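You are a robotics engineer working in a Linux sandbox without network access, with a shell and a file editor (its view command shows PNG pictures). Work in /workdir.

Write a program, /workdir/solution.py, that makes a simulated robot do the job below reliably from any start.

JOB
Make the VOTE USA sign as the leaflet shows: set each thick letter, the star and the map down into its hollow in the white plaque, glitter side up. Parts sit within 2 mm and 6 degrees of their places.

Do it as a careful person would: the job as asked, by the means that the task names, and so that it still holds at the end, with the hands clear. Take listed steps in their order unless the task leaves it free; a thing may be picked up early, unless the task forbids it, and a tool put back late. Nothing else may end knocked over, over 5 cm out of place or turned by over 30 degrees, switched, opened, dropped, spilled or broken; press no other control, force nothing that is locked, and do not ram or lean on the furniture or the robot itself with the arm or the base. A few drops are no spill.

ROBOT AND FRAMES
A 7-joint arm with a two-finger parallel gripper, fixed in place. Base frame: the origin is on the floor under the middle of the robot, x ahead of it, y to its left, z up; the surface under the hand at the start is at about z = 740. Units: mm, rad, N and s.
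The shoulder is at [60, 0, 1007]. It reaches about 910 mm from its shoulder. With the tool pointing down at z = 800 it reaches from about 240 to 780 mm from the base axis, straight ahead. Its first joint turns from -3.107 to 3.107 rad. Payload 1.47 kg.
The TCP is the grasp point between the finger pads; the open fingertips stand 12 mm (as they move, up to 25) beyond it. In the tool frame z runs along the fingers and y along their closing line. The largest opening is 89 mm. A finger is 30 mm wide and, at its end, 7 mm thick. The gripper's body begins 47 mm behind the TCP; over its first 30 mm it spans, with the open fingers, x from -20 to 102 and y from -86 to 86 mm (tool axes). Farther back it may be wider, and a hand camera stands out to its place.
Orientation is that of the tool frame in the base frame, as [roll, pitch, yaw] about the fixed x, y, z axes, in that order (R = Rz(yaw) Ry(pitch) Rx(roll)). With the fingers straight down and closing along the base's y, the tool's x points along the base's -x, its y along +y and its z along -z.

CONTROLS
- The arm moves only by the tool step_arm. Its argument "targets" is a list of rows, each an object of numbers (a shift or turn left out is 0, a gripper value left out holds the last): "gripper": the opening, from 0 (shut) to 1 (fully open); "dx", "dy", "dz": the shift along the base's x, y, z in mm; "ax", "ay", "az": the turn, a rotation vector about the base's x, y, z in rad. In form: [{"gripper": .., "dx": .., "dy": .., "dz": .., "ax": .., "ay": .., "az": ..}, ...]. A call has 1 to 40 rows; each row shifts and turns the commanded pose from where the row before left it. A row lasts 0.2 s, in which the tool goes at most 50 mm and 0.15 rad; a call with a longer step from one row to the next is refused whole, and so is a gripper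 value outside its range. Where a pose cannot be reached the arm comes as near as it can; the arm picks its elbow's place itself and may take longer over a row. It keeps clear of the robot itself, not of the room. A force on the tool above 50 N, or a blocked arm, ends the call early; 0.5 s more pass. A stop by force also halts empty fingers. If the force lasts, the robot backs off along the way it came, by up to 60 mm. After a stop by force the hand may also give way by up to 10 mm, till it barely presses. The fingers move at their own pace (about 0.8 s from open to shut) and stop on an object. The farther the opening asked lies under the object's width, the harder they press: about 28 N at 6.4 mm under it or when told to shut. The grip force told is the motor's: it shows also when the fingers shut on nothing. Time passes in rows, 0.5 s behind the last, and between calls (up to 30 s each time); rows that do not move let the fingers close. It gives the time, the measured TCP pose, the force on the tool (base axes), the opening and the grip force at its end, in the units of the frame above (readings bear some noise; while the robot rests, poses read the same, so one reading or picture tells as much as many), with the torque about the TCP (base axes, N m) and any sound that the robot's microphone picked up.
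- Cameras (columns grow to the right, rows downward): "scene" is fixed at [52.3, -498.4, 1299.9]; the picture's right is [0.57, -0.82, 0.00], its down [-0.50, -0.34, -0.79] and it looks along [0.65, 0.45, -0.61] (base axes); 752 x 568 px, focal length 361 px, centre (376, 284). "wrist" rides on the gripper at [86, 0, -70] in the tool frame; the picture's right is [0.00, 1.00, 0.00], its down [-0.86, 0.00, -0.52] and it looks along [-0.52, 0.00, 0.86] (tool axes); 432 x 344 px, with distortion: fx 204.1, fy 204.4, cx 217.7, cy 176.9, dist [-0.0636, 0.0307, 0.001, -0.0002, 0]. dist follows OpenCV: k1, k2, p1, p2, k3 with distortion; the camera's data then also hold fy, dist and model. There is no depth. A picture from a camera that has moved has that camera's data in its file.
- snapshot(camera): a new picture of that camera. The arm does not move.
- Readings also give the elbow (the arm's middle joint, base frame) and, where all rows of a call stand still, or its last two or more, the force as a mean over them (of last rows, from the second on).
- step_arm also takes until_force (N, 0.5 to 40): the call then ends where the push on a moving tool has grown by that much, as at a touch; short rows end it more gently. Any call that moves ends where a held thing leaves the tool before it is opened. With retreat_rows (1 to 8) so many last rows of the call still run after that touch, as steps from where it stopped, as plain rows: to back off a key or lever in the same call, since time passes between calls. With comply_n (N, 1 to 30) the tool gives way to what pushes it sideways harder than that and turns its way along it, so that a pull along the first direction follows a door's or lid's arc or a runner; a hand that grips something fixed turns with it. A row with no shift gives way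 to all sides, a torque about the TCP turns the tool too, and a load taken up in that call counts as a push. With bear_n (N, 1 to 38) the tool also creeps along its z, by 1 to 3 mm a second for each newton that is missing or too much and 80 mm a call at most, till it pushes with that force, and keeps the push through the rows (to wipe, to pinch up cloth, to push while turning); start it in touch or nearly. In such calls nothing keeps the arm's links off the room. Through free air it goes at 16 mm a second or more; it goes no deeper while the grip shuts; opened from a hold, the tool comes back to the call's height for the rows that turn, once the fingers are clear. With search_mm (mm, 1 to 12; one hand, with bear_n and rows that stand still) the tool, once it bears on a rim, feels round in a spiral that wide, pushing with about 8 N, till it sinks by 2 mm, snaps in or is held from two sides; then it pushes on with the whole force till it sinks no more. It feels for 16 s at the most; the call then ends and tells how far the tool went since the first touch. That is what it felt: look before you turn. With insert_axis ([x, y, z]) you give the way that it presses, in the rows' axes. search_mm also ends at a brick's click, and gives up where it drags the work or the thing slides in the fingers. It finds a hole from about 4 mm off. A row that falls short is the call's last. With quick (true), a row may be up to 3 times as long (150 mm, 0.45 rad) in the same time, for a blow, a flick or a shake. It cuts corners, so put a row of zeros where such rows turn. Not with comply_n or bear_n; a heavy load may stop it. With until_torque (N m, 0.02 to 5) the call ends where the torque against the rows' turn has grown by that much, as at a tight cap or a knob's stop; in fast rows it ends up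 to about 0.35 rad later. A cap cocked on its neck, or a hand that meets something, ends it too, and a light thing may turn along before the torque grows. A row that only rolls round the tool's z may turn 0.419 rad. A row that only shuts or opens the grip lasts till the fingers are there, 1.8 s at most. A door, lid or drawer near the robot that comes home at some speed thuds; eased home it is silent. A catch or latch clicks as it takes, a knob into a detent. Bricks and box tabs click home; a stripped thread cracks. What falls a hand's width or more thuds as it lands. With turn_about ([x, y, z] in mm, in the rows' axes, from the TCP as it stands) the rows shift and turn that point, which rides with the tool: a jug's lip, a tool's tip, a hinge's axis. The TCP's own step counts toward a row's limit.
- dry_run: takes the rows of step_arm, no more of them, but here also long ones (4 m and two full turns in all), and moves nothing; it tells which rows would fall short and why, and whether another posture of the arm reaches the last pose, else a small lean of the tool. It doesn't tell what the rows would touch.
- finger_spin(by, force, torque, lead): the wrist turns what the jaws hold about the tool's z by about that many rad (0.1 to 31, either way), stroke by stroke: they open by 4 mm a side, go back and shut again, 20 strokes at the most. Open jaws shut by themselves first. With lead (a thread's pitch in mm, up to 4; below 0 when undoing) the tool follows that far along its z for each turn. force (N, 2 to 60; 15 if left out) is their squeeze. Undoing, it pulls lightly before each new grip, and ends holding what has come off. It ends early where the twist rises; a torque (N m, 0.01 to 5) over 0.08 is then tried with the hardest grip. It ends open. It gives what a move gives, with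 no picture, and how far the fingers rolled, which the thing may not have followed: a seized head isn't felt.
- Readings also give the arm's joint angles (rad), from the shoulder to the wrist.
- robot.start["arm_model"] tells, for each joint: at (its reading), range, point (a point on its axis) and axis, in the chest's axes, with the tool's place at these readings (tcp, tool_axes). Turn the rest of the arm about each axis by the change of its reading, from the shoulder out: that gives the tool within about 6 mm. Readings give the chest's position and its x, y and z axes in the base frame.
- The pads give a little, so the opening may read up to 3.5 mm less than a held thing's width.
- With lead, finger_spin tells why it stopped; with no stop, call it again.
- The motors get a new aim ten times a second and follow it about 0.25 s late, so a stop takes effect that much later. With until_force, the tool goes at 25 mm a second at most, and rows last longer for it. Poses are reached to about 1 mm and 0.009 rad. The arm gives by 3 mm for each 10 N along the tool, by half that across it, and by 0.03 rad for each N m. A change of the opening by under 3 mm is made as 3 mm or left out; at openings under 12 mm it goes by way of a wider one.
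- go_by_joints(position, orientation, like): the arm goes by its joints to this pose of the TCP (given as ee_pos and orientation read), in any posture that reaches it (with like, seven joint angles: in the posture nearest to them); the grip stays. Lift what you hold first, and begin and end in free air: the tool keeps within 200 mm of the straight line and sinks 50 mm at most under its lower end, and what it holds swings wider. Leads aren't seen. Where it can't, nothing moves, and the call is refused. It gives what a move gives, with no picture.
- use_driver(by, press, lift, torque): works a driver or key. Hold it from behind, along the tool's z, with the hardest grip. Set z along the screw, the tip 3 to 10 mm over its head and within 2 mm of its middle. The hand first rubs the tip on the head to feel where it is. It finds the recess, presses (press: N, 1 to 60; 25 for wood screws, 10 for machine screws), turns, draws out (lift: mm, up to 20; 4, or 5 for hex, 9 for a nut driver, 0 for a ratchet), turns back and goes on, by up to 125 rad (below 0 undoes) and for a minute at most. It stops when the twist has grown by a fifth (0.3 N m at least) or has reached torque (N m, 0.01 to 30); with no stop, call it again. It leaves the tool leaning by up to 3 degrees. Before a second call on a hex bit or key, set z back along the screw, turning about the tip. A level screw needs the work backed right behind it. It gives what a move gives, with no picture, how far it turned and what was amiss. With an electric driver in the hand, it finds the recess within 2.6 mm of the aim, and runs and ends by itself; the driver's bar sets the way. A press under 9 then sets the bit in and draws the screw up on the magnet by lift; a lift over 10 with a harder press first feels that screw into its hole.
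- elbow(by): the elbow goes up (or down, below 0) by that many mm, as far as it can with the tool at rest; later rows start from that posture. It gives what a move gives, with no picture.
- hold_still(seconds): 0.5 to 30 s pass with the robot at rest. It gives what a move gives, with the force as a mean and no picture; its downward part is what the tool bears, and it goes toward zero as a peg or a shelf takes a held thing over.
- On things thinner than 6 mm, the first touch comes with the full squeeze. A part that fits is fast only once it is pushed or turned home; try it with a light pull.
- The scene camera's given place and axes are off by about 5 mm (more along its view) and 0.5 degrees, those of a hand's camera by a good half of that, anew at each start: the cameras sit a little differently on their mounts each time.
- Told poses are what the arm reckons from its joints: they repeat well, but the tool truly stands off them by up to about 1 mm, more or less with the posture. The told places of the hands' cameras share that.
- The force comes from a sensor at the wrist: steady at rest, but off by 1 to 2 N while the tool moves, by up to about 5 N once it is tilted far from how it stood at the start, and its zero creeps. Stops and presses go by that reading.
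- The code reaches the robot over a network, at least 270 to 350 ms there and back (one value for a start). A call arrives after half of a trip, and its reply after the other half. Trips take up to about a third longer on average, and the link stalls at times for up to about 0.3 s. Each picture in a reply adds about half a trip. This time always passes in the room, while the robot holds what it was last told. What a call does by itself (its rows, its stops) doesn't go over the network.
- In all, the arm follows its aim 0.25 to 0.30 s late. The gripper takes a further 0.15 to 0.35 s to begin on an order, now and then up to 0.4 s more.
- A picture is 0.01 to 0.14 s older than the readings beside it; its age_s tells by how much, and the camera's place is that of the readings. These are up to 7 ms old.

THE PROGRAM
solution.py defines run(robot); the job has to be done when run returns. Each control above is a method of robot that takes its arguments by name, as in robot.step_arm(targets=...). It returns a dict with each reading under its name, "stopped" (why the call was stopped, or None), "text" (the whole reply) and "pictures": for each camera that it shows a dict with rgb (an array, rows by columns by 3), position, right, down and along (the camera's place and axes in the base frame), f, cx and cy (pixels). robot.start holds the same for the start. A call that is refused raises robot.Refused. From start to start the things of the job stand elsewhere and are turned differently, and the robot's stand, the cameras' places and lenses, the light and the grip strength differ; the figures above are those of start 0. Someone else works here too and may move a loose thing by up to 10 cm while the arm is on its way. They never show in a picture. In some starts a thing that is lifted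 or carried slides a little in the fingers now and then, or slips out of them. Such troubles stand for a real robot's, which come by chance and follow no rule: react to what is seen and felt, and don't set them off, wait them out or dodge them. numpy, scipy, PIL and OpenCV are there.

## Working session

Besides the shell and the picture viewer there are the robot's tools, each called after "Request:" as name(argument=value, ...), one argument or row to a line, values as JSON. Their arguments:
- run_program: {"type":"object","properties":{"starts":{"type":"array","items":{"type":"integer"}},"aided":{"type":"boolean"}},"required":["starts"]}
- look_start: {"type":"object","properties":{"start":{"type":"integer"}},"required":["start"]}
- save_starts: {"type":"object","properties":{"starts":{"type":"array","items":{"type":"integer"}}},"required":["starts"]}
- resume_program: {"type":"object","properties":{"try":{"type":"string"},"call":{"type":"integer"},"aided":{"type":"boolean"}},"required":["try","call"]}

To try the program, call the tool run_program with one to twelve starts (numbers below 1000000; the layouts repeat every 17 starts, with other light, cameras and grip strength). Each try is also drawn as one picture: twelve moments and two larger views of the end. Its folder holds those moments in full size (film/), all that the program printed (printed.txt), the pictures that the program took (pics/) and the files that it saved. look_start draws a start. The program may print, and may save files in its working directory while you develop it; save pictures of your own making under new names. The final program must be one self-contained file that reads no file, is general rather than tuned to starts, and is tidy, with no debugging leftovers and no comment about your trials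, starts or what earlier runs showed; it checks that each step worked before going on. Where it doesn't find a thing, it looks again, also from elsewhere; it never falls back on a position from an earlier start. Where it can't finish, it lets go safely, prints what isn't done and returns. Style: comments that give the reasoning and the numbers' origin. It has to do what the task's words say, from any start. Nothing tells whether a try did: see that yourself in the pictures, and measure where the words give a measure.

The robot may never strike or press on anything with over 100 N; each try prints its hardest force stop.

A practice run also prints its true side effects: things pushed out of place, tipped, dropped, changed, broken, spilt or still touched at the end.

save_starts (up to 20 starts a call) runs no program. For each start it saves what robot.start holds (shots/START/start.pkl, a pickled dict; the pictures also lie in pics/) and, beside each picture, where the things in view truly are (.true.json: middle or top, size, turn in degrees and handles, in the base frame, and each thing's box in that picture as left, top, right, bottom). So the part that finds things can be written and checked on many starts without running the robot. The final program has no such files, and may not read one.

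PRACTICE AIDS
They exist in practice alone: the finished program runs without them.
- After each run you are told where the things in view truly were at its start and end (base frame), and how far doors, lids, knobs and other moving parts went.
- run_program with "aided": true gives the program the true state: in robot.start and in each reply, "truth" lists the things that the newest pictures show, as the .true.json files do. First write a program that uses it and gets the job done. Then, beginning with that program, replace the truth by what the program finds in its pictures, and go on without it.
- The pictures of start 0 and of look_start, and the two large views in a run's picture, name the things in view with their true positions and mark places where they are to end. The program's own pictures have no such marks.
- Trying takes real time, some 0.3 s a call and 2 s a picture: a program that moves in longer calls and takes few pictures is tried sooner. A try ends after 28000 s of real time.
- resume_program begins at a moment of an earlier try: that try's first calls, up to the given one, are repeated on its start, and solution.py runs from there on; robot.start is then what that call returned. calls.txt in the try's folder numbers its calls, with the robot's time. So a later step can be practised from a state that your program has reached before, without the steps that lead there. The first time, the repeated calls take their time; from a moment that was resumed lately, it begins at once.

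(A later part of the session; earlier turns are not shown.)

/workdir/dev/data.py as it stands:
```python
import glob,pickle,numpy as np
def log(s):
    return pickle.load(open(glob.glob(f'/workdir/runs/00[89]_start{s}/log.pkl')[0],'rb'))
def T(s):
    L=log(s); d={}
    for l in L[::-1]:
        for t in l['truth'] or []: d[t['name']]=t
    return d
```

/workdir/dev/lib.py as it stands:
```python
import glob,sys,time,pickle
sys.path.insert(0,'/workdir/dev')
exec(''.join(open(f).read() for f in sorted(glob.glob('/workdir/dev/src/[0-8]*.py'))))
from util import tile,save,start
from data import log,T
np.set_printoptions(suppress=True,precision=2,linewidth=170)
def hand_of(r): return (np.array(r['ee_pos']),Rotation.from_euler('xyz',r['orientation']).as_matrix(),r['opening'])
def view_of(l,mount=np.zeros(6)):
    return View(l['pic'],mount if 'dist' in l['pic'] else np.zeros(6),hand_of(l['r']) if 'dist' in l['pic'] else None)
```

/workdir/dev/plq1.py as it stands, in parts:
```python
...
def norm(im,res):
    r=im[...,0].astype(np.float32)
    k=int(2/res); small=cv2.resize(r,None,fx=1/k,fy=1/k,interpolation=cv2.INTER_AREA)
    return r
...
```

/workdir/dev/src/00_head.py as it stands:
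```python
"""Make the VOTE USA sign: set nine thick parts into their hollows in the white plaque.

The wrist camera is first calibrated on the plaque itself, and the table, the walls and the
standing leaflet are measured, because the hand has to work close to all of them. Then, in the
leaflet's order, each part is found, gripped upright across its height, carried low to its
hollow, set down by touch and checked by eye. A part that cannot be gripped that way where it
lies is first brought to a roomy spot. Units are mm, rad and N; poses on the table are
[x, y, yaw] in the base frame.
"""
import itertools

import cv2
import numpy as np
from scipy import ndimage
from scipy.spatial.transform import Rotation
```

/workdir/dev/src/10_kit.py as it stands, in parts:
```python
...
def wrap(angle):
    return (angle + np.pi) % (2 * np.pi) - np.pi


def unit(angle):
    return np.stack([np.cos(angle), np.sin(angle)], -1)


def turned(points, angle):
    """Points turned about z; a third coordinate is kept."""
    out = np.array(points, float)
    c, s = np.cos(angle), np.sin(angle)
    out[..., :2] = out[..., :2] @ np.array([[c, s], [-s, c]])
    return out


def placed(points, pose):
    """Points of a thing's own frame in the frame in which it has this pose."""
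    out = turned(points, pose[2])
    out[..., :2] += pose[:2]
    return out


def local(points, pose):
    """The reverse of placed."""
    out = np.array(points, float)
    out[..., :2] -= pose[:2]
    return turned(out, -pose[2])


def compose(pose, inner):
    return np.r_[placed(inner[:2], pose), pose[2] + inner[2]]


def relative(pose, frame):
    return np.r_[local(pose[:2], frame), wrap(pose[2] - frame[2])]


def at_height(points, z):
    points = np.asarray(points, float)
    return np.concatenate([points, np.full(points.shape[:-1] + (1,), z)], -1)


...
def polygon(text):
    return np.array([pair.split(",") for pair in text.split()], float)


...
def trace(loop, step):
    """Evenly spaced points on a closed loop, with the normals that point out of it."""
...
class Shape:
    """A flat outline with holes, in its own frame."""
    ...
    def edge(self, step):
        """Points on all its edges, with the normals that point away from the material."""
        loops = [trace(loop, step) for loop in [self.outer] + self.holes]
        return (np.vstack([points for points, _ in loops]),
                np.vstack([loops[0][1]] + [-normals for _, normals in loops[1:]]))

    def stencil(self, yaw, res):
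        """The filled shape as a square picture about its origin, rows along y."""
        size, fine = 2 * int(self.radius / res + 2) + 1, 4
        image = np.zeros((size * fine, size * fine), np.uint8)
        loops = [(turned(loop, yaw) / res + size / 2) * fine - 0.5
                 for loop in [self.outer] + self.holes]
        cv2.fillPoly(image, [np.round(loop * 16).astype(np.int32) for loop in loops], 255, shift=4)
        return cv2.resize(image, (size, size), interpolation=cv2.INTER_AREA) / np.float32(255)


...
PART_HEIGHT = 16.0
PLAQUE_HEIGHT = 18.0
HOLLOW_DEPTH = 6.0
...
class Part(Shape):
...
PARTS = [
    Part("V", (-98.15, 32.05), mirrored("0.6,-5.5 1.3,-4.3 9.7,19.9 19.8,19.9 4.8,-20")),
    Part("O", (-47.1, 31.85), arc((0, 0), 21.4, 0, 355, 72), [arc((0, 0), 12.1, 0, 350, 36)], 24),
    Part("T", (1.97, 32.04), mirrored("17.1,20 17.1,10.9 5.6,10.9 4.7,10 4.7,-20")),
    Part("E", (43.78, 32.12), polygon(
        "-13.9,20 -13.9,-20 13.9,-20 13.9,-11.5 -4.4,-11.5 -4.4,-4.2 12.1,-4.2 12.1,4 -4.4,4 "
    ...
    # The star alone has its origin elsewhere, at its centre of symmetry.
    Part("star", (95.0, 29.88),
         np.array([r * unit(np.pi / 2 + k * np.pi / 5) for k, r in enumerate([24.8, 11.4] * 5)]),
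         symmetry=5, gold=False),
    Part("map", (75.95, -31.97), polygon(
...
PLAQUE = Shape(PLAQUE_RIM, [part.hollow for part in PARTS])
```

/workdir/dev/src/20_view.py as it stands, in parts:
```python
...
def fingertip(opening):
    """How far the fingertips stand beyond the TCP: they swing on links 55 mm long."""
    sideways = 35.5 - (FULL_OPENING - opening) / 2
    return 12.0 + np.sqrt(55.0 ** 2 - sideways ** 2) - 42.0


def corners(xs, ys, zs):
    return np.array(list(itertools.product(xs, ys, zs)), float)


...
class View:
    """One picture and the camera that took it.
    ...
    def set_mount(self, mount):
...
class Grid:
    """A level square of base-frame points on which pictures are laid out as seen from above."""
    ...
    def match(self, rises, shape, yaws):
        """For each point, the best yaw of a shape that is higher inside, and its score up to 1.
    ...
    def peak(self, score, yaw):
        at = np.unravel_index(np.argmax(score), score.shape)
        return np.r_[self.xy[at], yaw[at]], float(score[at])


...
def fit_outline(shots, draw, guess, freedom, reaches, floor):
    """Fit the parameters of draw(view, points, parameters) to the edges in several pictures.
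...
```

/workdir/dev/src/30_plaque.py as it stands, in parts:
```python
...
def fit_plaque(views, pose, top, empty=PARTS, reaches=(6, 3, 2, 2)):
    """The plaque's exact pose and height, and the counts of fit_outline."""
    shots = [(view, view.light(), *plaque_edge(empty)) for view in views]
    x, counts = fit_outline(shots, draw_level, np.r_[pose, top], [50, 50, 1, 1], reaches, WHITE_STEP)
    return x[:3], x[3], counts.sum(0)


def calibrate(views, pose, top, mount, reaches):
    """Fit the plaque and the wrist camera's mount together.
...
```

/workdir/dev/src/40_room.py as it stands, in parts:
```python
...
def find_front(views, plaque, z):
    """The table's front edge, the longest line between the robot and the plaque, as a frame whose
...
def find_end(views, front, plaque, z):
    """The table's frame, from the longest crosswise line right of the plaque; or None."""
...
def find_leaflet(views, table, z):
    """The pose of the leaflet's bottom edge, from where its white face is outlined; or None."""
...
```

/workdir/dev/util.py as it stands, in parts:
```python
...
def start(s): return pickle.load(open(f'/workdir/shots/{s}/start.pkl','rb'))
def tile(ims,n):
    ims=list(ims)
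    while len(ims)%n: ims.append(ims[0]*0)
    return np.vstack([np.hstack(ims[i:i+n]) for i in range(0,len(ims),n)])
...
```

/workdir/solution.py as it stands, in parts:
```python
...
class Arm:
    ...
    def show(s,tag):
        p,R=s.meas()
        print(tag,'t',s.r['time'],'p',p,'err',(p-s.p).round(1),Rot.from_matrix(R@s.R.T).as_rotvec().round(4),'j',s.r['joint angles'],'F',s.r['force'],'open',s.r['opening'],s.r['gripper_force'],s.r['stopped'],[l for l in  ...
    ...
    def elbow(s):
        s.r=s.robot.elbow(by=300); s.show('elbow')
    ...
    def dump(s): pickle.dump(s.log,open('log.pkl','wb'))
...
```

```bash
cd /workdir/dev; python3 - <<'E'
s=open('src/10_kit.py').read()
s=s.replace('''    def stencil(self, yaw, res):''','''    @functools.cache
    def distances(self):
        """A picture, at 1 mm, of the distance to the outer outline; zero inside."""
        return ndimage.distance_transform_edt(np.pad(Shape(self.outer).stencil(0, 1), 80) < 0.3)

    def distance(self, points, pose):
        """How far points are from the shape, as seen from above; good up to 80 mm."""
        image = self.distances()
        at = local(points[..., :2], pose) + len(image) // 2
        return ndimage.map_coordinates(image, [at[..., 1], at[..., 0]], order=1, cval=80)

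    @functools.cache
    def stencil(self, yaw, res):''')
open('src/10_kit.py','w').write(s)
s=open('src/00_head.py').read().replace('import itertools','import collections\nimport functools\nimport itertools');open('src/00_head.py','w').write(s)
E
cat > src/50_parts.py <<'E'

# ---------------------------------------------------------------- seeing parts

PART_STEP = 0.06  # the least step in part_contrast that counts as an edge

Sighting = collections.namedtuple("Sighting", "pose top share")


def part_contrast(view, gold):
    """An image that is high on a part's top. Ratios of colours take out the camera's colour cast.

    The star and the map are hardly more coloured than the table; they stand out by being brighter
    than their own sides and the shade round their feet.
    """
    r, g, b = np.log(view.rgb + 20).transpose(2, 0, 1)
    return r + g / 2 - b if gold else 2 * r - g


def match_parts(view, parts, centre, half, top, res):
    """For each part the grid, scores and yaws of Grid.match round this centre."""
    grid = Grid(centre, half + 40, res, top)
    rises = {gold: grid.rises(view, part_contrast(view, gold), 0.1)[0] for gold in (True, False)}
    near = np.linalg.norm(grid.xy - centre[:2], axis=-1) <= half
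    matches = {}
    for part in parts:
        score, yaw = grid.match(rises[part.gold], part, np.radians(np.arange(0, 360 / part.symmetry, 6)))
        matches[part] = score * near, yaw
    return grid, matches


def fit_part(views, part, pose, top, play=0.01, reaches=(4, 2, 1.5)):
    """Fit a part's top face. Its height may change by about play per pixel of error."""
    points, normals = part.edge(1.0)
    shots = [(view, part_contrast(view, part.gold), points, normals) for view in views]
    turn = 0.001 if part.name == "O" else 1
    x, counts = fit_outline(shots, draw_level, np.r_[pose, top], [20, 20, turn, play], reaches, PART_STEP)
    return Sighting(x[:3], x[3], np.min(counts[:, 1] / np.maximum(counts[:, 0], len(points) / 2)))

E
cat > src/60_plan.py <<'E'

# ---------------------------------------------------------------- where the hand can go
# A tool pose is [x, y, z, yaw, tilt]. Yaw is the direction in which the camera stands out; tilt
# swings the fingers towards that side, so that their closing line always stays level.

MARGIN = 10.0  # kept between the hand and the walls or the leaflet
HOVER = 70.0  # TCP over the table on the way: a carried part clears seated ones by 10 mm
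WRIST_TURN = 2.65  # of the last joint's 3.05 rad; nearer its stop the arm swings the elbow down
WRIST_REACH = 638.0  # shoulder to wrist, of 649 mm with the arm stretched


def tool_axes(poses):
    """Rotation matrices of tool poses."""
    ahead, up = at_height(unit(poses[..., 3]), 0), np.array([0.0, 0.0, 1.0])
    c, s = np.cos(poses[..., 4:5]), np.sin(poses[..., 4:5])
    x, z = c * ahead + s * up, s * ahead - c * up
    return np.stack([x, np.cross(z, x), z], -1)


def to_base(poses, points):
    """Tool-frame points in the base frame, for each of the poses."""
    return poses[..., None, :3] + points @ np.swapaxes(tool_axes(poses), -1, -2)


def bearing(poses):
    return np.arctan2(poses[..., 1] - SHOULDER[1], poses[..., 0] - SHOULDER[0])


def unwound(poses):
    """The same poses with the yaw that the wrist reaches without passing its stop."""
    poses = np.array(poses, float)
    poses[..., 3] = bearing(poses) + wrap(poses[..., 3] - bearing(poses))
    return poses


def wrist_point(poses):
    """The wrist lies 247 mm behind the TCP and 76 mm off the tool's axis, towards the shoulder."""
    axis = tool_axes(poses)[..., 2]
    flange = poses[..., :3] - 247 * axis
    outward = at_height(unit(bearing(flange)), 0)
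    outward = outward - axis * np.sum(outward * axis, -1, keepdims=True)
    return flange - 76 * outward / np.linalg.norm(outward, axis=-1, keepdims=True)


def reachable(poses, slack=0.0):
    stretch = np.linalg.norm(wrist_point(poses) - SHOULDER, axis=-1)
    turn = abs(poses[..., 3] - bearing(poses)) + 0.8 * abs(poses[..., 4])
    return (stretch < WRIST_REACH + 6 * slack) & (stretch > 170) & (turn < WRIST_TURN + 0.15 * slack)


def hand_balls(opening):
    """Balls (x, y, z, radius) that cover the hand in the tool frame; first the fingers' four."""
    fingers = [(0, side * (opening / 2 + 5), z, 17) for side in (1, -1) for z in (8, -20)]
    knuckles = [(0, side * (opening / 2 + 27), -50, 21) for side in (1, -1)]
    body = [(0, side * y, z, r) for side in (1, -1) for y, z, r in ((26, -72, 30), (18, -120, 38))]
    box = [(-38, 0, -85, 22), (-38, 0, -108, 22)]
    camera = [(86, 0, -78, 23), (55, 0, -95, 22)]
    flange = [(0, 42, -160, 16), (0, -42, -160, 16), (0, 0, -170, 44), (0, 0, -215, 48), (0, 0, -260, 52)]
    return np.array(fingers + knuckles + body + box + camera + flange, float)


class Room:
    """The table's frame and height, and the leaflet's pose (None if there is none)."""

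    def __init__(self, table, z, leaflet):
        self.table, self.z, self.leaflet = table, z, leaflet

    def inset(self, xy):
        """How far points lie inside the table's edges."""
        u, v = np.moveaxis(local(xy, self.table), -1, 0)
        return np.minimum(-u, np.minimum(v, TABLE_DEPTH - v))

    def gap(self, points):
        """A lower bound of the distance to the walls and the leaflet."""
        u, v, _ = np.moveaxis(local(points, self.table), -1, 0)
        door_frame = np.hypot(np.maximum(-u, 0), np.maximum(v + 20, 0))  # stands proud of the wall
        gap = np.minimum(np.minimum(WALL_GAP - u, TABLE_DEPTH - v), door_frame)
        if self.leaflet is None:
            return gap
        # A wedge without an end on the left, where the next job's leaflet stands in the same row.
        u, v, z = np.moveaxis(local(points, self.leaflet) - [0, 0, self.z], -1, 0)
        before = z * np.sin(LEAFLET_LEAN) - v * np.cos(LEAFLET_LEAN)
        beside = u - LEAFLET_SIZE[0] / 2
        above = z - LEAFLET_SIZE[1] * np.cos(LEAFLET_LEAN)
        return np.minimum(gap, np.hypot(np.maximum(beside, 0), np.maximum(np.maximum(before, above), 0)))

    def clearance(self, poses, opening):
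        """The least gap round the hand and wrist. All but the fingers also stay over the work."""
        balls = hand_balls(opening)
        centres = to_base(poses, balls[:, :3])
        gaps = self.gap(centres) - balls[:, 3]
        over = centres[..., 4:, 2] - balls[4:, 3] - (self.z + PLAQUE_HEIGHT)
        return np.minimum(np.minimum(gaps.min(-1), over.min(-1)), self.gap(wrist_point(poses)) - 80)

    def route(self, start, goal, opening, carrying):
        """Poses to go through from start to goal, or None.

        If the straight way is blocked, the hand slides to a roomy spot, turns there and slides on.
        A carried part stays low and over the table, so that a slip does no harm.
        """
        least = min(MARGIN, self.clearance(np.array([start, goal]), opening).min()) - 2

        def free(a, b):
            count = int(np.max(abs(b - a) / [8, 8, 8, 0.06, 0.06])) + 2
            poses = np.linspace(a, b, count)[1:]
            return reachable(poses, 1).all() and self.clearance(poses, opening).min() > least

        if free(start, goal):
            return [goal]
        level = max(start[2], goal[2])
        heights = [level] if carrying else [level, level + 90, max(level, self.z + 310)]
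        spots = placed(corners(np.arange(-940, -50, 40), np.arange(50, 400, 40), heights), self.table)
        way = np.linalg.norm(spots - start[:3], axis=1) + np.linalg.norm(spots - goal[:3], axis=1)
        spots = spots[np.argsort(way)]
        for share in ((0.5, 0.5), (0, 1)):
            turns = [start[3:] + part * (goal[3:] - start[3:]) for part in share]
            first, second = (np.c_[spots, np.tile(turn, (len(spots), 1))] for turn in turns)
            roomy = np.minimum(self.clearance(first, opening), self.clearance(second, opening)) > least
            for a, b in zip(first[roomy], second[roomy]):
                if free(start, a) and free(b, goal) and free(a, b):
                    return [a, goal] if share[0] == share[1] else [a, b, goal]
        return None

    def viewpoints(self, target, height, camera, yaw_now):
        """Tool poses at this height over the table that look down on a point, the best first.

        camera is the camera's place in the tool frame.
        """
        aside = np.vstack([[0, 0]] + [r * unit(np.arange(8) * np.pi / 4) for r in (0.2, 0.4, 0.6)])
        poses = np.array([(*offset, self.z + height, yaw, tilt) for offset in aside
                          for yaw in np.radians(np.arange(0, 360, 15)) for tilt in (0, 0.25, 0.5, 0.7)])
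        axes, slant = tool_axes(poses), np.linalg.norm(poses[:, :2], axis=1)
        eye = axes @ camera
        sight = np.c_[-poses[:, :2], -np.ones(len(poses))]
        poses[:, :2] = target[:2] + poses[:, :2] * (poses[:, 2:3] + eye[:, 2:] - target[2]) - eye[:, :2]
        poses = unwound(poses)
        # The camera looks 0.54 rad inwards; its picture is clear from 0.15 to 0.65 rad.
        x, y, z = np.einsum("ni,nij->jn", sight, axes)
        inwards = np.arctan2(-x, z)
        gap = self.clearance(poses, FULL_OPENING)
        good = reachable(poses) & (gap > MARGIN) & (inwards > 0.15) & (inwards < 0.65) & (abs(y) < 0.45 * z)
        cost = 6 * slant + 1.5 * poses[:, 4] + 0.4 * abs(poses[:, 3] - yaw_now) + 10 / np.maximum(gap, 1)
        return poses[good][np.argsort(cost[good])]


# ---------------------------------------------------------------- grips

SLACK = 5.0  # between a pad and the part on the way down
SETTING_TIPS = 7.5  # fingertips over a part's underside: they end 1.5 mm over the plaque
SHIFTING_TIPS = 3.5  # the same for a part that is only moved on the table
SETTING_TILTS = (0.0, 0.2, -0.2)  # up to 0.2 rad the pads still bear on their full width
SHIFTING_TILTS = (0.0, 0.2, -0.2, 0.35, -0.35, 0.5, 0.62, 0.75, 0.87)

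# tool: the tool's pose in the part's frame, with z from the part's underside. firmness: by how many
# mm the two pads' contacts overlap along the pads; below zero only friction keeps the part from turning.
Grip = collections.namedtuple("Grip", "tool width firmness")


def pad_span(tilt, tip, depth):
    """Middle (from the TCP, along the yaw) and half length of a level cut through a pad, depth
    above its lowest corner."""
    if tilt == 0:
        return 0.0, FINGER_WIDTH / 2
    side, slope = np.sign(tilt), np.tan(abs(tilt))
    corner = tip * np.sin(tilt) - side * FINGER_WIDTH / 2 * np.cos(tilt)
    back, on = depth * slope, min(depth / slope, FINGER_WIDTH / np.cos(tilt) - depth * slope)
    return corner + side * (on - back) / 2, (on + back) / 2


@functools.cache
def grips_of(part, tilts, tips):
    """All ways in which the flat pads hold this part without wedging it out."""
    outline, normals = trace(part.outer, 0.4)
    grips = []
    for yaw in np.radians(np.arange(0, 360, 6)):
        (along, across), facing = turned(outline, -yaw).T, turned(normals, -yaw)[:, 1]
        for tilt, shift in itertools.product(tilts, (0, -4, 4, -8, 8)):
            depth = PART_HEIGHT - tips - 2.5
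            under = abs(along - shift) <= pad_span(tilt, 0, depth)[1]
            high, low = across[under].max(), across[under].min()
            one, other = under & (across > high - 0.4), under & (across < low + 0.4)
            firmness = min(along[one].max() - along[other].min(), along[other].max() - along[one].min())
            if min(facing[one].max(), -facing[other].min()) < 0.94 or firmness < -4:
                continue
            tip = fingertip(high - low)
            xy = turned([shift - pad_span(tilt, tip, depth)[0], (high + low) / 2], yaw)
            z = tips + tip * np.cos(tilt) + FINGER_WIDTH / 2 * abs(np.sin(tilt))
            grips.append((*xy, z, yaw, tilt, high - low, min(firmness, 8) - 0.25 * abs(shift)))
    grips = np.array(grips)
    return Grip(grips[:, :5], grips[:, 5], grips[:, 6])


def tool_for(tool, pose, underside):
    """Base-frame tool poses from tool poses in the frame of a part."""
    poses = placed(tool, pose)
    poses[..., 2] += underside
    poses[..., 3] += pose[2]
    return unwound(poses)


def finger_gap(poses, openings, things):
    """The least level distance from the fingers to the things (shape, pose, top) that reach up to them."""
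    rim = [(x, y, z) for x in np.linspace(-15, 15, 7) for y, z in ((0, 0), (7, 0), (14, -12), (0, -12), (14, -24))]
    points = np.array(rim) + np.stack([0 * openings, openings / 2, fingertip(openings)], -1)[:, None]
    points = to_base(poses, np.concatenate([points, points * [1, -1, 1]], 1))
    gap = np.full(len(poses), 80.0)
    for shape, pose, top in things:
        near = np.linalg.norm(poses[:, :2] - pose[:2], axis=1) < shape.radius + 90
        distance = np.where(points[near, :, 2] < top + 1, shape.distance(points[near], pose), 80)
        gap[near] = np.minimum(gap[near], distance.min(1))
    return gap

E
cat > src/70_arm.py <<'E'

# ---------------------------------------------------------------- the arm


class Arm:
    """Moves by tool poses. step_arm only takes steps from the last commanded pose, so that is kept."""

    def __init__(self, robot):
        self.robot, self.reading = robot, robot.start
        self.mount = np.zeros(6)
        # The last joint tells on which side of its stop the wrist is.
        self.aim = np.r_[0, 0, 0, bearing(self.position) - self.reading["joint angles"][6], 0]
        self.sync()
        told = robot.start["pictures"]["wrist"]["position"]
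        self.camera = (np.asarray(told) - self.position) @ self.rotation

    @property
    def position(self):
        return np.array(self.reading["ee_pos"], float)

    @property
    def rotation(self):
        return Rotation.from_euler("xyz", self.reading["orientation"]).as_matrix()

    @property
    def opening(self):
        return self.reading["opening"]

    @property
    def pose(self):
        axes = self.rotation
        yaw = np.arctan2(axes[0, 1], -axes[1, 1])
        return np.r_[self.position, self.aim[3] + wrap(yaw - self.aim[3]), np.arcsin(axes[2, 0])]

    def sync(self):
        """After a stop the commanded pose is where the tool got to."""
        self.aim, self.aim_axes = self.pose, self.rotation

    def move(self, goal, step=40.0, **options):
        """Go straight to a pose; False if the arm was stopped or fell short."""
        goal = np.array(goal, float)
        change = goal - self.aim
        count = int(max(np.linalg.norm(change[:3]) / step, np.linalg.norm(change[3:]) / 0.13)) + 1
        rows = []
        for pose in np.linspace(self.aim, goal, count + 1)[1:]:
            axes = tool_axes(pose)
            turn = Rotation.from_matrix(axes @ self.aim_axes.T).as_rotvec()
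            rows.append(dict(zip(("dx", "dy", "dz", "ax", "ay", "az"),
                                 map(float, np.r_[pose[:3] - self.aim[:3], turn]))))
            self.aim, self.aim_axes = pose, axes
        rows.append({})  # the arm follows its aim late
        for first in range(0, len(rows), 40):
            self.reading = self.robot.step_arm(targets=rows[first:first + 40], **options)
            if self.reading["stopped"] or "out of reach" in self.reading["text"]:
                self.sync()
                return False
        return True

    def lift_to(self, z):
        return self.move(np.r_[self.aim[:2], z, self.aim[3:]], step=15)

    def lower_to(self, z, force, step=2.0):
        """Go down gently; False if something was touched before."""
        return self.move(np.r_[self.aim[:2], z, self.aim[3:]], step=step, until_force=force)

    def settle(self, goal, tolerance):
        """Bring x, y and yaw as near to the goal as the readings allow.

        The joints move in steps worth up to a millimetre at the tool, so the aim is corrected by a
        little less than the miss, again and again, until one of the steps lands close.
        """
        for attempt in range(10):
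            miss = (goal - self.pose) * [1, 1, 0, 1, 0]
            if np.linalg.norm(miss[:2]) < tolerance + 0.03 * attempt and abs(miss[3]) < 0.008:
                return True
            if not self.move(self.aim + 0.7 * miss):
                return False
        return True

    def open_to(self, opening):
        self.reading = self.robot.step_arm(targets=[{"gripper": float(min(opening / FULL_OPENING, 1))}])

    def look(self):
        picture = self.robot.snapshot(camera="wrist")["pictures"]["wrist"]
        return View(picture, self.mount, (self.position, self.rotation, self.opening))

E
cat > t6.py <<'E'
from lib import *
t0=time.time()
for p in PARTS:
    g=grips_of(p,SETTING_TILTS,SETTING_TIPS); h=grips_of(p,SHIFTING_TILTS,SHIFTING_TIPS)
    m=(g.tool[:,4]==0)&(g.firmness>3)&(g.tool[:,3]<np.pi)
    best={}
    for t,w,f in zip(g.tool[m],g.width[m],g.firmness[m]):
        k=int(round(np.degrees(t[3]))); best[k]=max(best.get(k,(0,)),(round(f,1),round(w,1)))
    print(p.name,len(g.width),len(h.width),' '.join('%d:%.0f/%.0f'%(k,*v) for k,v in best.items()) if p.name!='O' else '', '| t.62:',sorted({int(round(np.degrees(a))) for a in h.tool[(h.tool[:,4]==.62)&(h.tool[:,3]<np.pi),3]}) if p.name!='O' else '')
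print(time.time()-t0)
E
python3 t6.py
```

```text
V 224 570 0:8/40 | t.62: [0, 18, 30, 36, 72, 78, 84, 96, 102, 108, 144, 150, 162]
O 900 2700  | t.62: 
T 308 868 0:8/40 60:6/34 90:7/34 120:6/34 | t.62: [0, 6, 12, 18, 24, 30, 72, 78, 84, 90, 96, 102, 108, 150, 156, 162, 168, 174]
E 192 592 0:8/40 90:8/28 | t.62: [0, 30, 36, 84, 90, 96, 144, 150]
U 448 1340 0:8/40 90:8/33 | t.62: [0, 6, 12, 18, 24, 30, 36, 42, 48, 72, 78, 84, 90, 96, 102, 108, 132, 138, 144, 150, 156, 162, 168, 174]
S 646 2014 0:7/41 6:4/42 12:5/42 18:5/42 24:4/42 30:6/42 36:4/42 138:3/42 144:5/42 150:5/42 156:4/42 162:4/42 168:6/41 174:8/41 | t.62: [0, 6, 12, 18, 24, 30, 36, 42, 48, 54, 60, 84, 90, 96, 102, 108, 120, 126, 132, 138, 144, 150, 156, 162, 168, 174]
A 244 660 0:8/40 66:7/42 114:7/42 | t.62: [30, 36, 48, 54, 66, 72, 78, 84, 96, 102, 108, 114, 132, 144, 150, 162]
star 90 228 0:8/45 72:8/45 108:8/45 | t.62: [18, 90, 162]
map 344 1074 0:5/42 84:7/65 108:6/71 114:3/71 156:7/41 162:5/41 | t.62: [0, 6, 12, 18, 36, 54, 60, 72, 78, 84, 90, 96, 102, 108, 114, 120, 150, 156, 162, 168, 174]
0.9430484771728516
```

```bash
cd /workdir/dev; python3 - <<'E'
s=open('src/10_kit.py').read()
s=s.replace('''    Part("star", (95.0, 29.88),
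         np.array([r * unit(np.pi / 2 + k * np.pi / 5) for k, r in enumerate([24.8, 11.4] * 5)]),
         symmetry=5, gold=False),''','''    Part("star", (95.0, 29.88), np.vstack(
        [turned(polygon("0.8,23.1 0,23.6 -0.8,23.1 -6.7,9.25"), k * 2 * np.pi / 5) for k in range(5)]),
        symmetry=5, gold=False),''')
open('src/10_kit.py','w').write(s)
E
cat > src/80_job.py <<'E'

# ---------------------------------------------------------------- the job

SURE = 0.7  # share of an outline that has to lie on edges for a thing to count as recognised


class GiveUp(Exception):
    """The job cannot go on."""


class Job:
    def __init__(self, robot):
        self.robot, self.arm = robot, Arm(robot)
        self.room = None
        self.plaque, self.top = None, 740.0 + PLAQUE_HEIGHT  # the top is measured by touch later
        self.loose = {}  # part: its last Sighting
        self.seated = []
        self.held = None
        self.survey = []  # wide views of the table

    # ------------------------------------------------------------ getting about

    def travel(self, goal):
        """Go to a pose by a free way; False if there is none or the arm was stopped."""
        way = self.room.route(self.arm.aim, goal, self.arm.opening, self.held is not None)
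        return way is not None and all(self.arm.move(pose) for pose in way)

    def hover(self, pose):
        return np.r_[pose[:2], self.room.z + HOVER, pose[3:]]

    def look_down(self, xy, height=HOVER, skip=0):
        """A view from as straight above a point as the room allows, or None."""
        target = np.r_[xy[:2], self.room.z + PART_HEIGHT]
        poses = self.room.viewpoints(target, height, self.arm.camera, self.arm.aim[3])
        for pose in poses[skip::10][:4]:
            if self.travel(pose):
                return self.arm.look()
        return None

    def things(self, but=None):
        """What lies on the table, as (shape, pose, top)."""
        return ([(PLAQUE, self.plaque, self.top)]
                + [(part, self.home(part), self.seated_top) for part in self.seated if part is not but]
                + [(part, seen.pose, seen.top) for part, seen in self.loose.items() if part is not but])

    def home(self, part):
        return compose(self.plaque, part.home)

    @property
    def seated_top(self):
        return self.top - HOLLOW_DEPTH + PART_HEIGHT

    # ------------------------------------------------------------ learning the place

    def spot_plaque(self):
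        """The plaque's rough pose. The arm may hide it from the fixed camera, so it turns and looks."""
        arm = self.arm
        scene = View(self.robot.start["pictures"]["scene"])
        for turn in (None, 1.3, 0, -1.3, -2.5, 2.5):
            if turn is not None:
                arm.move(np.r_[arm.aim[:3], bearing(arm.aim) - turn, 0])
                scene = View(self.robot.snapshot(camera="scene")["pictures"]["scene"])
            pose, score = max((spot_plaque(view, (350, 0), 550, self.top) for view in (scene, arm.look())),
                              key=lambda found: found[1])
            if score > 0.4:
                return pose
        raise GiveUp("the plaque was not found")

    def circle_plaque(self):
        """Views from high above the plaque, all round; they give its pose and a first calibration."""
        arm = self.arm
        high = self.top + 285  # the fingertips pass over the leaflet
        arm.lift_to(max(high, arm.aim[2]))
        for _ in range(3):
            outward = bearing(self.plaque)
            spot = np.r_[self.plaque[:2] - 30 * unit(outward), high]
            side = np.sign(bearing(arm.aim) - arm.aim[3]) or 1
            views = []
            for turn in (2.4, 1.4, 0.45, -0.45, -1.4, -2.4):
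                arm.move(np.r_[spot, outward - side * turn, 0])
                if not views:
                    arm.reading = self.robot.elbow(by=300)
                views.append(arm.look())
            self.plaque, _ = spot_plaque(views[-1], self.plaque, 130, self.top)
            plaque, _, mount, shares = calibrate(views, self.plaque, self.top, arm.mount, (10, 6, 3, 2))
            if shares.min() > 0.6:  # otherwise it was moved between the views
                self.plaque, arm.mount = plaque, mount
                for view in views:
                    view.set_mount(mount)
                return views
        raise GiveUp("the plaque could not be measured")

    def measure_room(self, views):
        """Find the table's front, then go along it, looking ahead, to its end; then the leaflet."""
        arm, z = self.arm, self.top - PLAQUE_HEIGHT
        front = find_front(views, self.plaque, z)
        if front is None:
            raise GiveUp("the table's edge was not found")
        end, u, along = None, 0.0, []
        for _ in range(4):
            for turn in (-0.35, 0.35):  # two views, so that the fingers hide nothing in both
                pose = unwound(np.r_[placed([u, 130], front), arm.aim[2], front[2] + np.pi + turn, 0])
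                pose[3] = bearing(pose) + np.clip(pose[3] - bearing(pose), -2.4, 2.4)
                if reachable(pose):
                    arm.move(pose)
                    along.append(arm.look())
            end = find_end(views + along, front, self.plaque, z)
            room_left = 350 if end is None else local(end[:2], front)[0] - u
            if room_left < 280:
                break
            u += room_left - 230
        if end is None:
            end = compose(front, [u + 230, 0, 0])  # the table goes on farther than the arm can reach
        self.room = Room(end, z, find_leaflet(views + along, end, z))

    def touch_plaque(self):
        """Feel the plaque's height, on the bare strip between its two rows."""
        arm = self.arm
        poses = unwound([np.r_[placed([x, 0], self.plaque), self.top + 25, self.plaque[2] + turn, 0]
                         for x in (-20, -70, 30) for turn in np.radians(np.arange(0, 360, 30))])
        poses = poses[reachable(poses) & (self.room.clearance(poses, FULL_OPENING) > MARGIN)]
        for pose in poses[np.argsort(abs(poses[:, 3] - arm.aim[3]))][:3]:
            if not self.travel(self.hover(pose)):
                continue
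            arm.open_to(0)
            arm.lift_to(self.top + fingertip(0) + 10)
            touched = not arm.lower_to(self.top + fingertip(0) - 10, 3, step=1)
            top = arm.position[2] - fingertip(0)
            arm.lift_to(self.room.z + HOVER)
            arm.open_to(FULL_OPENING)
            if touched:
                self.top, self.room.z = top, top - PLAQUE_HEIGHT
                return
        raise GiveUp("the plaque could not be touched")

    def refine_camera(self, high_views):
        """Add close views of both ends of the plaque, from either side, to the calibration."""
        arm, views = self.arm, []
        for turn, x in ((1.5, -60), (1.5, 60), (0, 0), (-1.5, 60), (-1.5, -60)):
            pose = np.r_[placed([x, 0], self.plaque), self.room.z + 110, 0, 0]
            pose[3] = bearing(pose) + turn * np.sign(high_views[-1].hand[1][1, 0] or 1)
            if reachable(pose) and self.room.clearance(pose, FULL_OPENING) > MARGIN and self.travel(pose):
                views.append(arm.look())
        plaque, _, mount, shares = calibrate(high_views + views, self.plaque, self.top, arm.mount, (5, 3, 2, 2))
        if len(views) < 2 or shares.min() < 0.6:
            return False
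        self.plaque, arm.mount = plaque, mount
        return True

    def learn_place(self):
        self.plaque = self.spot_plaque()
        for _ in range(3):
            views = self.circle_plaque()
            self.measure_room(views)
            self.touch_plaque()
            if self.refine_camera(views):
                return
        raise GiveUp("the camera could not be calibrated")

    # ------------------------------------------------------------ keeping track of things

    def track_plaque(self, view):
        """Measure the plaque anew in this view; if it has been moved, find it. False if that fails."""
        empty = [part for part in PARTS if part not in self.seated]
        pose, top, (seen, matched) = fit_plaque([view], self.plaque, self.top, empty)
        if matched < 0.5 * seen or seen < 40:
            pose, _ = spot_plaque(view, self.plaque, 130, self.top)
            pose, top, (seen, matched) = fit_plaque([view], pose, self.top, empty)
        if matched < 0.5 * seen or seen < 40:
            return False
        self.plaque = pose
        return True

    def recognise(self, view, xy, half=60):
        """Bring the loose parts round a point up to date from a close view."""
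        parts = [part for part in PARTS if part not in self.seated and part is not self.held]
        top = self.room.z + PART_HEIGHT
        grid, matches = match_parts(view, parts, xy, half, top, 1.0)
        found = []
        for part, match in matches.items():
            pose, score = grid.peak(*match)
            if score > 0.3 and PLAQUE.distance(pose[None], self.plaque)[0] > 0:
                found.append((part, fit_part([view], part, pose, top)))
        for part in parts:
            if part in self.loose and np.linalg.norm(self.loose[part].pose[:2] - xy[:2]) < half / 2:
                del self.loose[part]
        taken = []
        for part, seen in sorted(found, key=lambda pair: -pair[1].share):
            if seen.share > SURE and all(np.linalg.norm(seen.pose[:2] - other) > 22 for other in taken):
                self.loose[part] = seen
                taken.append(seen.pose[:2])
        return found

    def candidates(self, view, xy):
        """Places in a wide view where a part may lie that is not accounted for, the likeliest first."""
        missing = [part for part in PARTS if part not in self.seated and part not in self.loose]
        grid, matches = match_parts(view, missing, xy, 150, self.room.z + PART_HEIGHT, 1.5)
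        score = np.max([score + (0 if part.gold else 0.2) for part, (score, _) in matches.items()], 0)
        score *= (self.room.inset(grid.xy) > 0) & (self.room.gap(grid.points) > 5)
        for shape, pose, _ in self.things():
            score *= shape.distance(grid.points, pose) > 8
        places = []
        while score.max() > 0.55:
            place, _ = grid.peak(score, score)
            places.append(place[:2])
            score *= np.linalg.norm(grid.xy - place[:2], axis=-1) > 35
        return places

    def search(self, wanted):
        """Look over the table, and closely at whatever may be a part, until the wanted ones are found."""
        start = local(self.plaque[:2], self.room.table)[0] - 250
        spots = [(u, v) for row, u in enumerate(np.arange(-90, start, -170))
                 for v in ((90, 230, 370) if row == 0 else (220, 80) if row % 2 else (80, 220))]
        self.survey = []
        for spot in placed(np.array(spots, float), self.room.table):
            if all(part in self.loose for part in wanted):
                return
            view = self.look_down(spot, 170)
            if view is None:
                continue
            self.survey.append(view)
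            for place in self.candidates(view, spot):
                if all(np.linalg.norm(seen.pose[:2] - place) > 20 for seen in self.loose.values()):
                    close = self.look_down(place)
                    if close is not None:
                        self.recognise(close, place)

    def locate(self, part):
        """A fresh view from above in which the part is recognised, or None."""
        for _ in range(3):
            if part not in self.loose:
                self.search([part])
            if part not in self.loose:
                return None
            xy = self.loose.pop(part).pose[:2]
            view = self.look_down(xy)
            if view is not None:
                self.recognise(view, xy)
            if part in self.loose and np.linalg.norm(self.loose[part].pose[:2] - xy) < 15:
                return view
        return None

    # ------------------------------------------------------------ choosing grips

    def grip_costs(self, part, grips, pose, underside, slack, things):
        """Tool poses for these grips on a part at this pose, and how awkward each is (inf: impossible)."""
        poses = tool_for(grips.tool, pose, underside)
        openings = grips.width + 2 * slack
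        room = self.room.clearance(poses, openings.max())
        cost = np.full(len(poses), np.inf)
        good = reachable(poses) & (room > MARGIN / 2) & (openings < FULL_OPENING)
        fingers = finger_gap(poses[good], openings[good], things)
        cost[good] = np.where(fingers > 2, 4 / np.maximum(fingers, 1) + 15 / room[good], np.inf)
        return poses, cost

    def setting_grip(self, part, seen):
        """The best grip by which a part can be taken where it lies and set into its hollow:
        (cost, tool pose here, width, yaw of the part against its hollow), or None."""
        grips = grips_of(part, SETTING_TILTS, SETTING_TIPS)
        grips = Grip(*(column[grips.firmness > 3] for column in grips))
        others = self.things(but=part)
        poses, here = self.grip_costs(part, grips, seen.pose, seen.top - PART_HEIGHT, SLACK, others)
        here += 6 * abs(grips.tool[:, 4]) - 0.4 * grips.firmness + 0.03 * grips.width
        best = None
        for twist in np.arange(part.symmetry) * 2 * np.pi / part.symmetry:
            _, there = self.grip_costs(part, grips, self.home(part) + [0, 0, twist], self.top - HOLLOW_DEPTH,
                                       3.0, others)
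            # Across the part's height the fingers come to stand in the free strips beside its row.
            cost = here + there + 2 * abs(np.sin(grips.tool[:, 3] + twist))
            k = np.argmin(cost)
            if cost[k] < (best[0] if best else np.inf):
                best = cost[k], poses[k], grips.width[k], twist
        return best

    # ------------------------------------------------------------ handling

    def pick(self, part, top_view, pose, width):
        """Take a part with the tool at this pose. Gives its pose in the tool's level frame and the
        height of its top over the TCP, or None if it is not where it was or was not caught."""
        arm, seen = self.arm, self.loose[part]
        if not self.travel(self.hover(pose)):
            return None
        arm.open_to(width + 2 * SLACK)
        if not self.still_there(part, top_view):
            arm.open_to(FULL_OPENING)
            return None
        arm.lift_to(pose[2] + 20)
        arm.settle(pose, 0.5)
        if not arm.lower_to(pose[2], 4) or not self.still_there(part, top_view):
            self.let_go(arm.opening)
            return None
        seen = self.loose[part]
        arm.open_to(0)
        if abs(arm.opening + 1.5 - width) > 4:
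            self.let_go(width + 2 * SLACK)
            return None
        self.held = part
        del self.loose[part]
        tool = arm.pose
        held = fit_part([arm.look()], part, seen.pose, seen.top)
        return relative(held.pose, tool[[0, 1, 3]]), seen.top - tool[2]

    def still_there(self, part, top_view):
        """Whether a new view shows the part where the view from above did; the two give its height."""
        before = self.loose[part]
        seen = fit_part([top_view, self.arm.look()], part, before.pose, before.top, play=0.3)
        if seen.share < 0.4 or np.linalg.norm(seen.pose[:2] - before.pose[:2]) > 1.5:
            return False
        self.loose[part] = seen
        return True

    def let_go(self, opening):
        self.held = None
        self.arm.open_to(opening)
        self.arm.lift_to(self.room.z + HOVER)
        self.arm.open_to(FULL_OPENING)

    def tool_at(self, pose, in_hand, top, over):
        """The tool pose that brings a held part to this pose, with its top at this height."""
        level = compose(pose, relative(np.zeros(3), in_hand))
        return unwound(np.r_[level[:2], top - over, level[2], self.arm.aim[4]])

    def insert(self, part, in_hand, over, width, twist):
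        arm = self.arm
        arm.lift_to(self.room.z + HOVER)
        goal = self.tool_at(self.home(part) + [0, 0, twist], in_hand, self.seated_top, over)
        self.travel(self.hover(goal))
        view = arm.look()
        self.track_plaque(view)
        held = fit_part([view], part, compose(arm.pose[[0, 1, 3]], in_hand), arm.pose[2] + over)
        now = relative(held.pose, arm.pose[[0, 1, 3]])
        note("held", part.name, now - in_hand, held.share)
        goal = self.tool_at(self.home(part) + [0, 0, twist], now, self.seated_top, over)
        arm.move(np.r_[goal[:2], goal[2] + HOLLOW_DEPTH + 13, goal[3:]])
        arm.lower_to(goal[2] + HOLLOW_DEPTH + 1.5, 4)
        arm.settle(goal, 0.25)
        note("settled", arm.pose - goal)
        arm.lower_to(goal[2] - 2, 4, step=1)
        note("down", arm.pose - goal, arm.reading["force"])
        if arm.pose[2] - goal[2] > 2:
            arm.reading = self.robot.step_arm(targets=[{}] * 3, bear_n=8, search_mm=3)
            arm.sync()
            note("search", arm.pose - goal, arm.reading["force"], arm.reading["text"].split("\n")[-3:], arm.reading["stopped"])
        self.held = None
        arm.open_to(width + 6)
        arm.lift_to(self.room.z + HOVER)
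        seen = fit_part([arm.look()], part, self.home(part) + [0, 0, twist], self.seated_top)
        note("seated", relative(seen.pose, self.home(part)), seen.share)
        arm.open_to(FULL_OPENING)
        self.seated.append(part)

    def run(self):
        self.learn_place()
        self.search(PARTS)
        for part in PARTS:
            for _ in range(3):
                view = self.locate(part)
                grip = view and self.setting_grip(part, self.loose[part])
                note(part.name, self.loose.get(part), grip)
                if not grip:
                    break
                _, pose, width, twist = grip
                hold = self.pick(part, view, pose, width)
                if hold:
                    self.insert(part, *hold, width, twist)
                    break


def run(robot):
    Job(robot).run()
E
cat > src/99_debug.py <<'E'

import pickle, time, sys, traceback, inspect
np.set_printoptions(suppress=True, precision=2, linewidth=200)
LOG=[]; OUT=open('notes.txt','w'); CTX={}
def note(*a):
    j=CTX.get('job')
    print('%5.0f'%(j.arm.reading['time'] if j else 0),*[round(float(x),2) if isinstance(x,(float,np.floating)) else x for x in a],file=OUT,flush=True)
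_look=Arm.look
def look(self):
    r=self.robot.snapshot(camera='wrist'); j=CTX['job']
    tag='/'.join(f.function for f in inspect.stack()[1:4])
    LOG.append(dict(tag=tag,pic=r['pictures']['wrist'],truth=r.get('truth'),mount=self.mount,r={k:v for k,v in self.reading.items() if k not in('pictures','truth')},held=j.held and j.held.name,top=j.top,plaque=j.plaque,seated=[p.name for p in j.seated],loose={p.name:tuple(s) for p,s in j.loose.items()}))
    note('#%d'%(len(LOG)-1),tag,self.pose)
    return View(r['pictures']['wrist'], self.mount, (self.position, self.rotation, self.opening))
Arm.look=look
_move=Arm.move
def move(self,goal,*a,**k):
    ok=_move(self,goal,*a,**k)
    if not ok: note('   stop',inspect.stack()[1].function,inspect.stack()[2].function,self.pose-goal,self.reading['force'],self.reading['stopped'],'reach' if 'out of reach' in self.reading['text'] else '')
    return ok
Arm.move=move
def spy(name,show=lambda r:r):
    f=getattr(Job,name)
    def g(self,*a,**k):
        r=f(self,*a,**k); note('  ',name,[x.name for x in a if isinstance(x,Part)],show(r)); return r
    setattr(Job,name,g)
spy('recognise',lambda r:[(p.name,round(float(s.share),2)) for p,s in sorted(r or [],key=lambda x:-x[1].share)[:4]]); spy('candidates',len); spy('still_there'); spy('pick'); spy('track_plaque')
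_init=Job.__init__
def init(self,robot):
    _init(self,robot); CTX['job']=self
Job.__init__=init
_run=run
def run(robot):
    try: _run(robot)
    except Exception: traceback.print_exc(); traceback.print_exc(file=OUT)
    finally:
        j=CTX['job']; note('END',j.top,j.arm.mount,j.room and (j.room.table,j.room.leaflet),'cpu',time.process_time())
        pickle.dump(LOG,open('log.pkl','wb'))
E
cat > build.sh <<'E'
cd /workdir/dev; if [ "$1" = final ]; then cat src/[0-8]*.py > ../solution.py; else cat src/*.py > ../solution.py; fi; python3 -m py_compile ../solution.py
E
sh build.sh; python3 t6.py | grep star
```

```text
star 474 1182 0:8/43 6:3/41 30:3/41 36:8/43 42:3/41 66:3/41 72:8/43 78:3/41 102:3/41 108:8/43 114:3/41 144:8/43 150:3/41 174:3/41 | t.62: [12, 18, 24, 48, 54, 60, 84, 90, 96, 120, 126, 132, 156, 162, 168]
```

Request:
run_program(
  starts=[12],
  aided=true,
)

```text
start 12: the program ran to its end; ended at 621 s after 351 calls; force stops 1, the hardest at 51 N; side effects: none; picture: runs/010_start12/film.png
truly, at the start (base frame, mm): sign plaque middle [446.0, -69.0, 749.0], turned -90.0 degrees; thick v letter middle [339.0, -343.0, 748.0], turned 59.0 degrees; thick o letter middle [361.0, -261.0, 748.0], turned -165.0 degrees; thick t letter middle [484.0, -393.0, 748.0], turned -119.0 degrees; thick e letter middle [507.0, -290.0, 748.0], turned -60.0 degrees; thick u letter middle [409.0, -344.0, 748.0], turned -88.0 degrees; thick s letter middle [321.0, -434.0, 748.0], turned 74.0 degrees; thick a letter middle [400.0, -437.0, 748.0], turned 139.0 degrees; thick red star middle [502.0, -474.0, 748.0], turned 33.0 degrees; thick glitter map inlay middle [323.0, -12.0, 748.0], turned 57.0 degrees; sign leaflet middle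 [651.0, -145.0, 873.0], turned -90.0 degrees
truly, at the end (base frame, mm): sign plaque middle [434.0, -69.0, 749.0], turned -89.0 degrees; thick v letter middle [464.0, 29.0, 760.0], turned -89.0 degrees; thick o letter middle [465.0, -22.0, 760.0], turned 16.0 degrees; thick t letter middle [466.0, -71.0, 760.0], turned -89.0 degrees; thick e letter middle [467.0, -113.0, 760.0], turned -89.0 degrees; thick u letter middle [401.0, 26.0, 760.0], turned -90.0 degrees; thick s letter middle [321.0, -434.0, 748.0], turned 74.0 degrees; thick a letter middle [403.0, -66.0, 760.0], turned -88.0 degrees; thick red star middle [465.0, -162.0, 760.0], turned 56.0 degrees; thick glitter map inlay middle [404.0, -146.0, 760.0], turned -89.0 degrees; sign leaflet middle [651.0, -145.0, 873.0], turned -90.0 degrees; thumb nut middle [340.0, 241.0, 746.0], turned -90.0 degrees; clamp frame middle [455.0, 290.0, 757.0], turned -88.0 degrees; frame rest middle [455.0, 290.0, 746.0], turned -90.0 degrees
```

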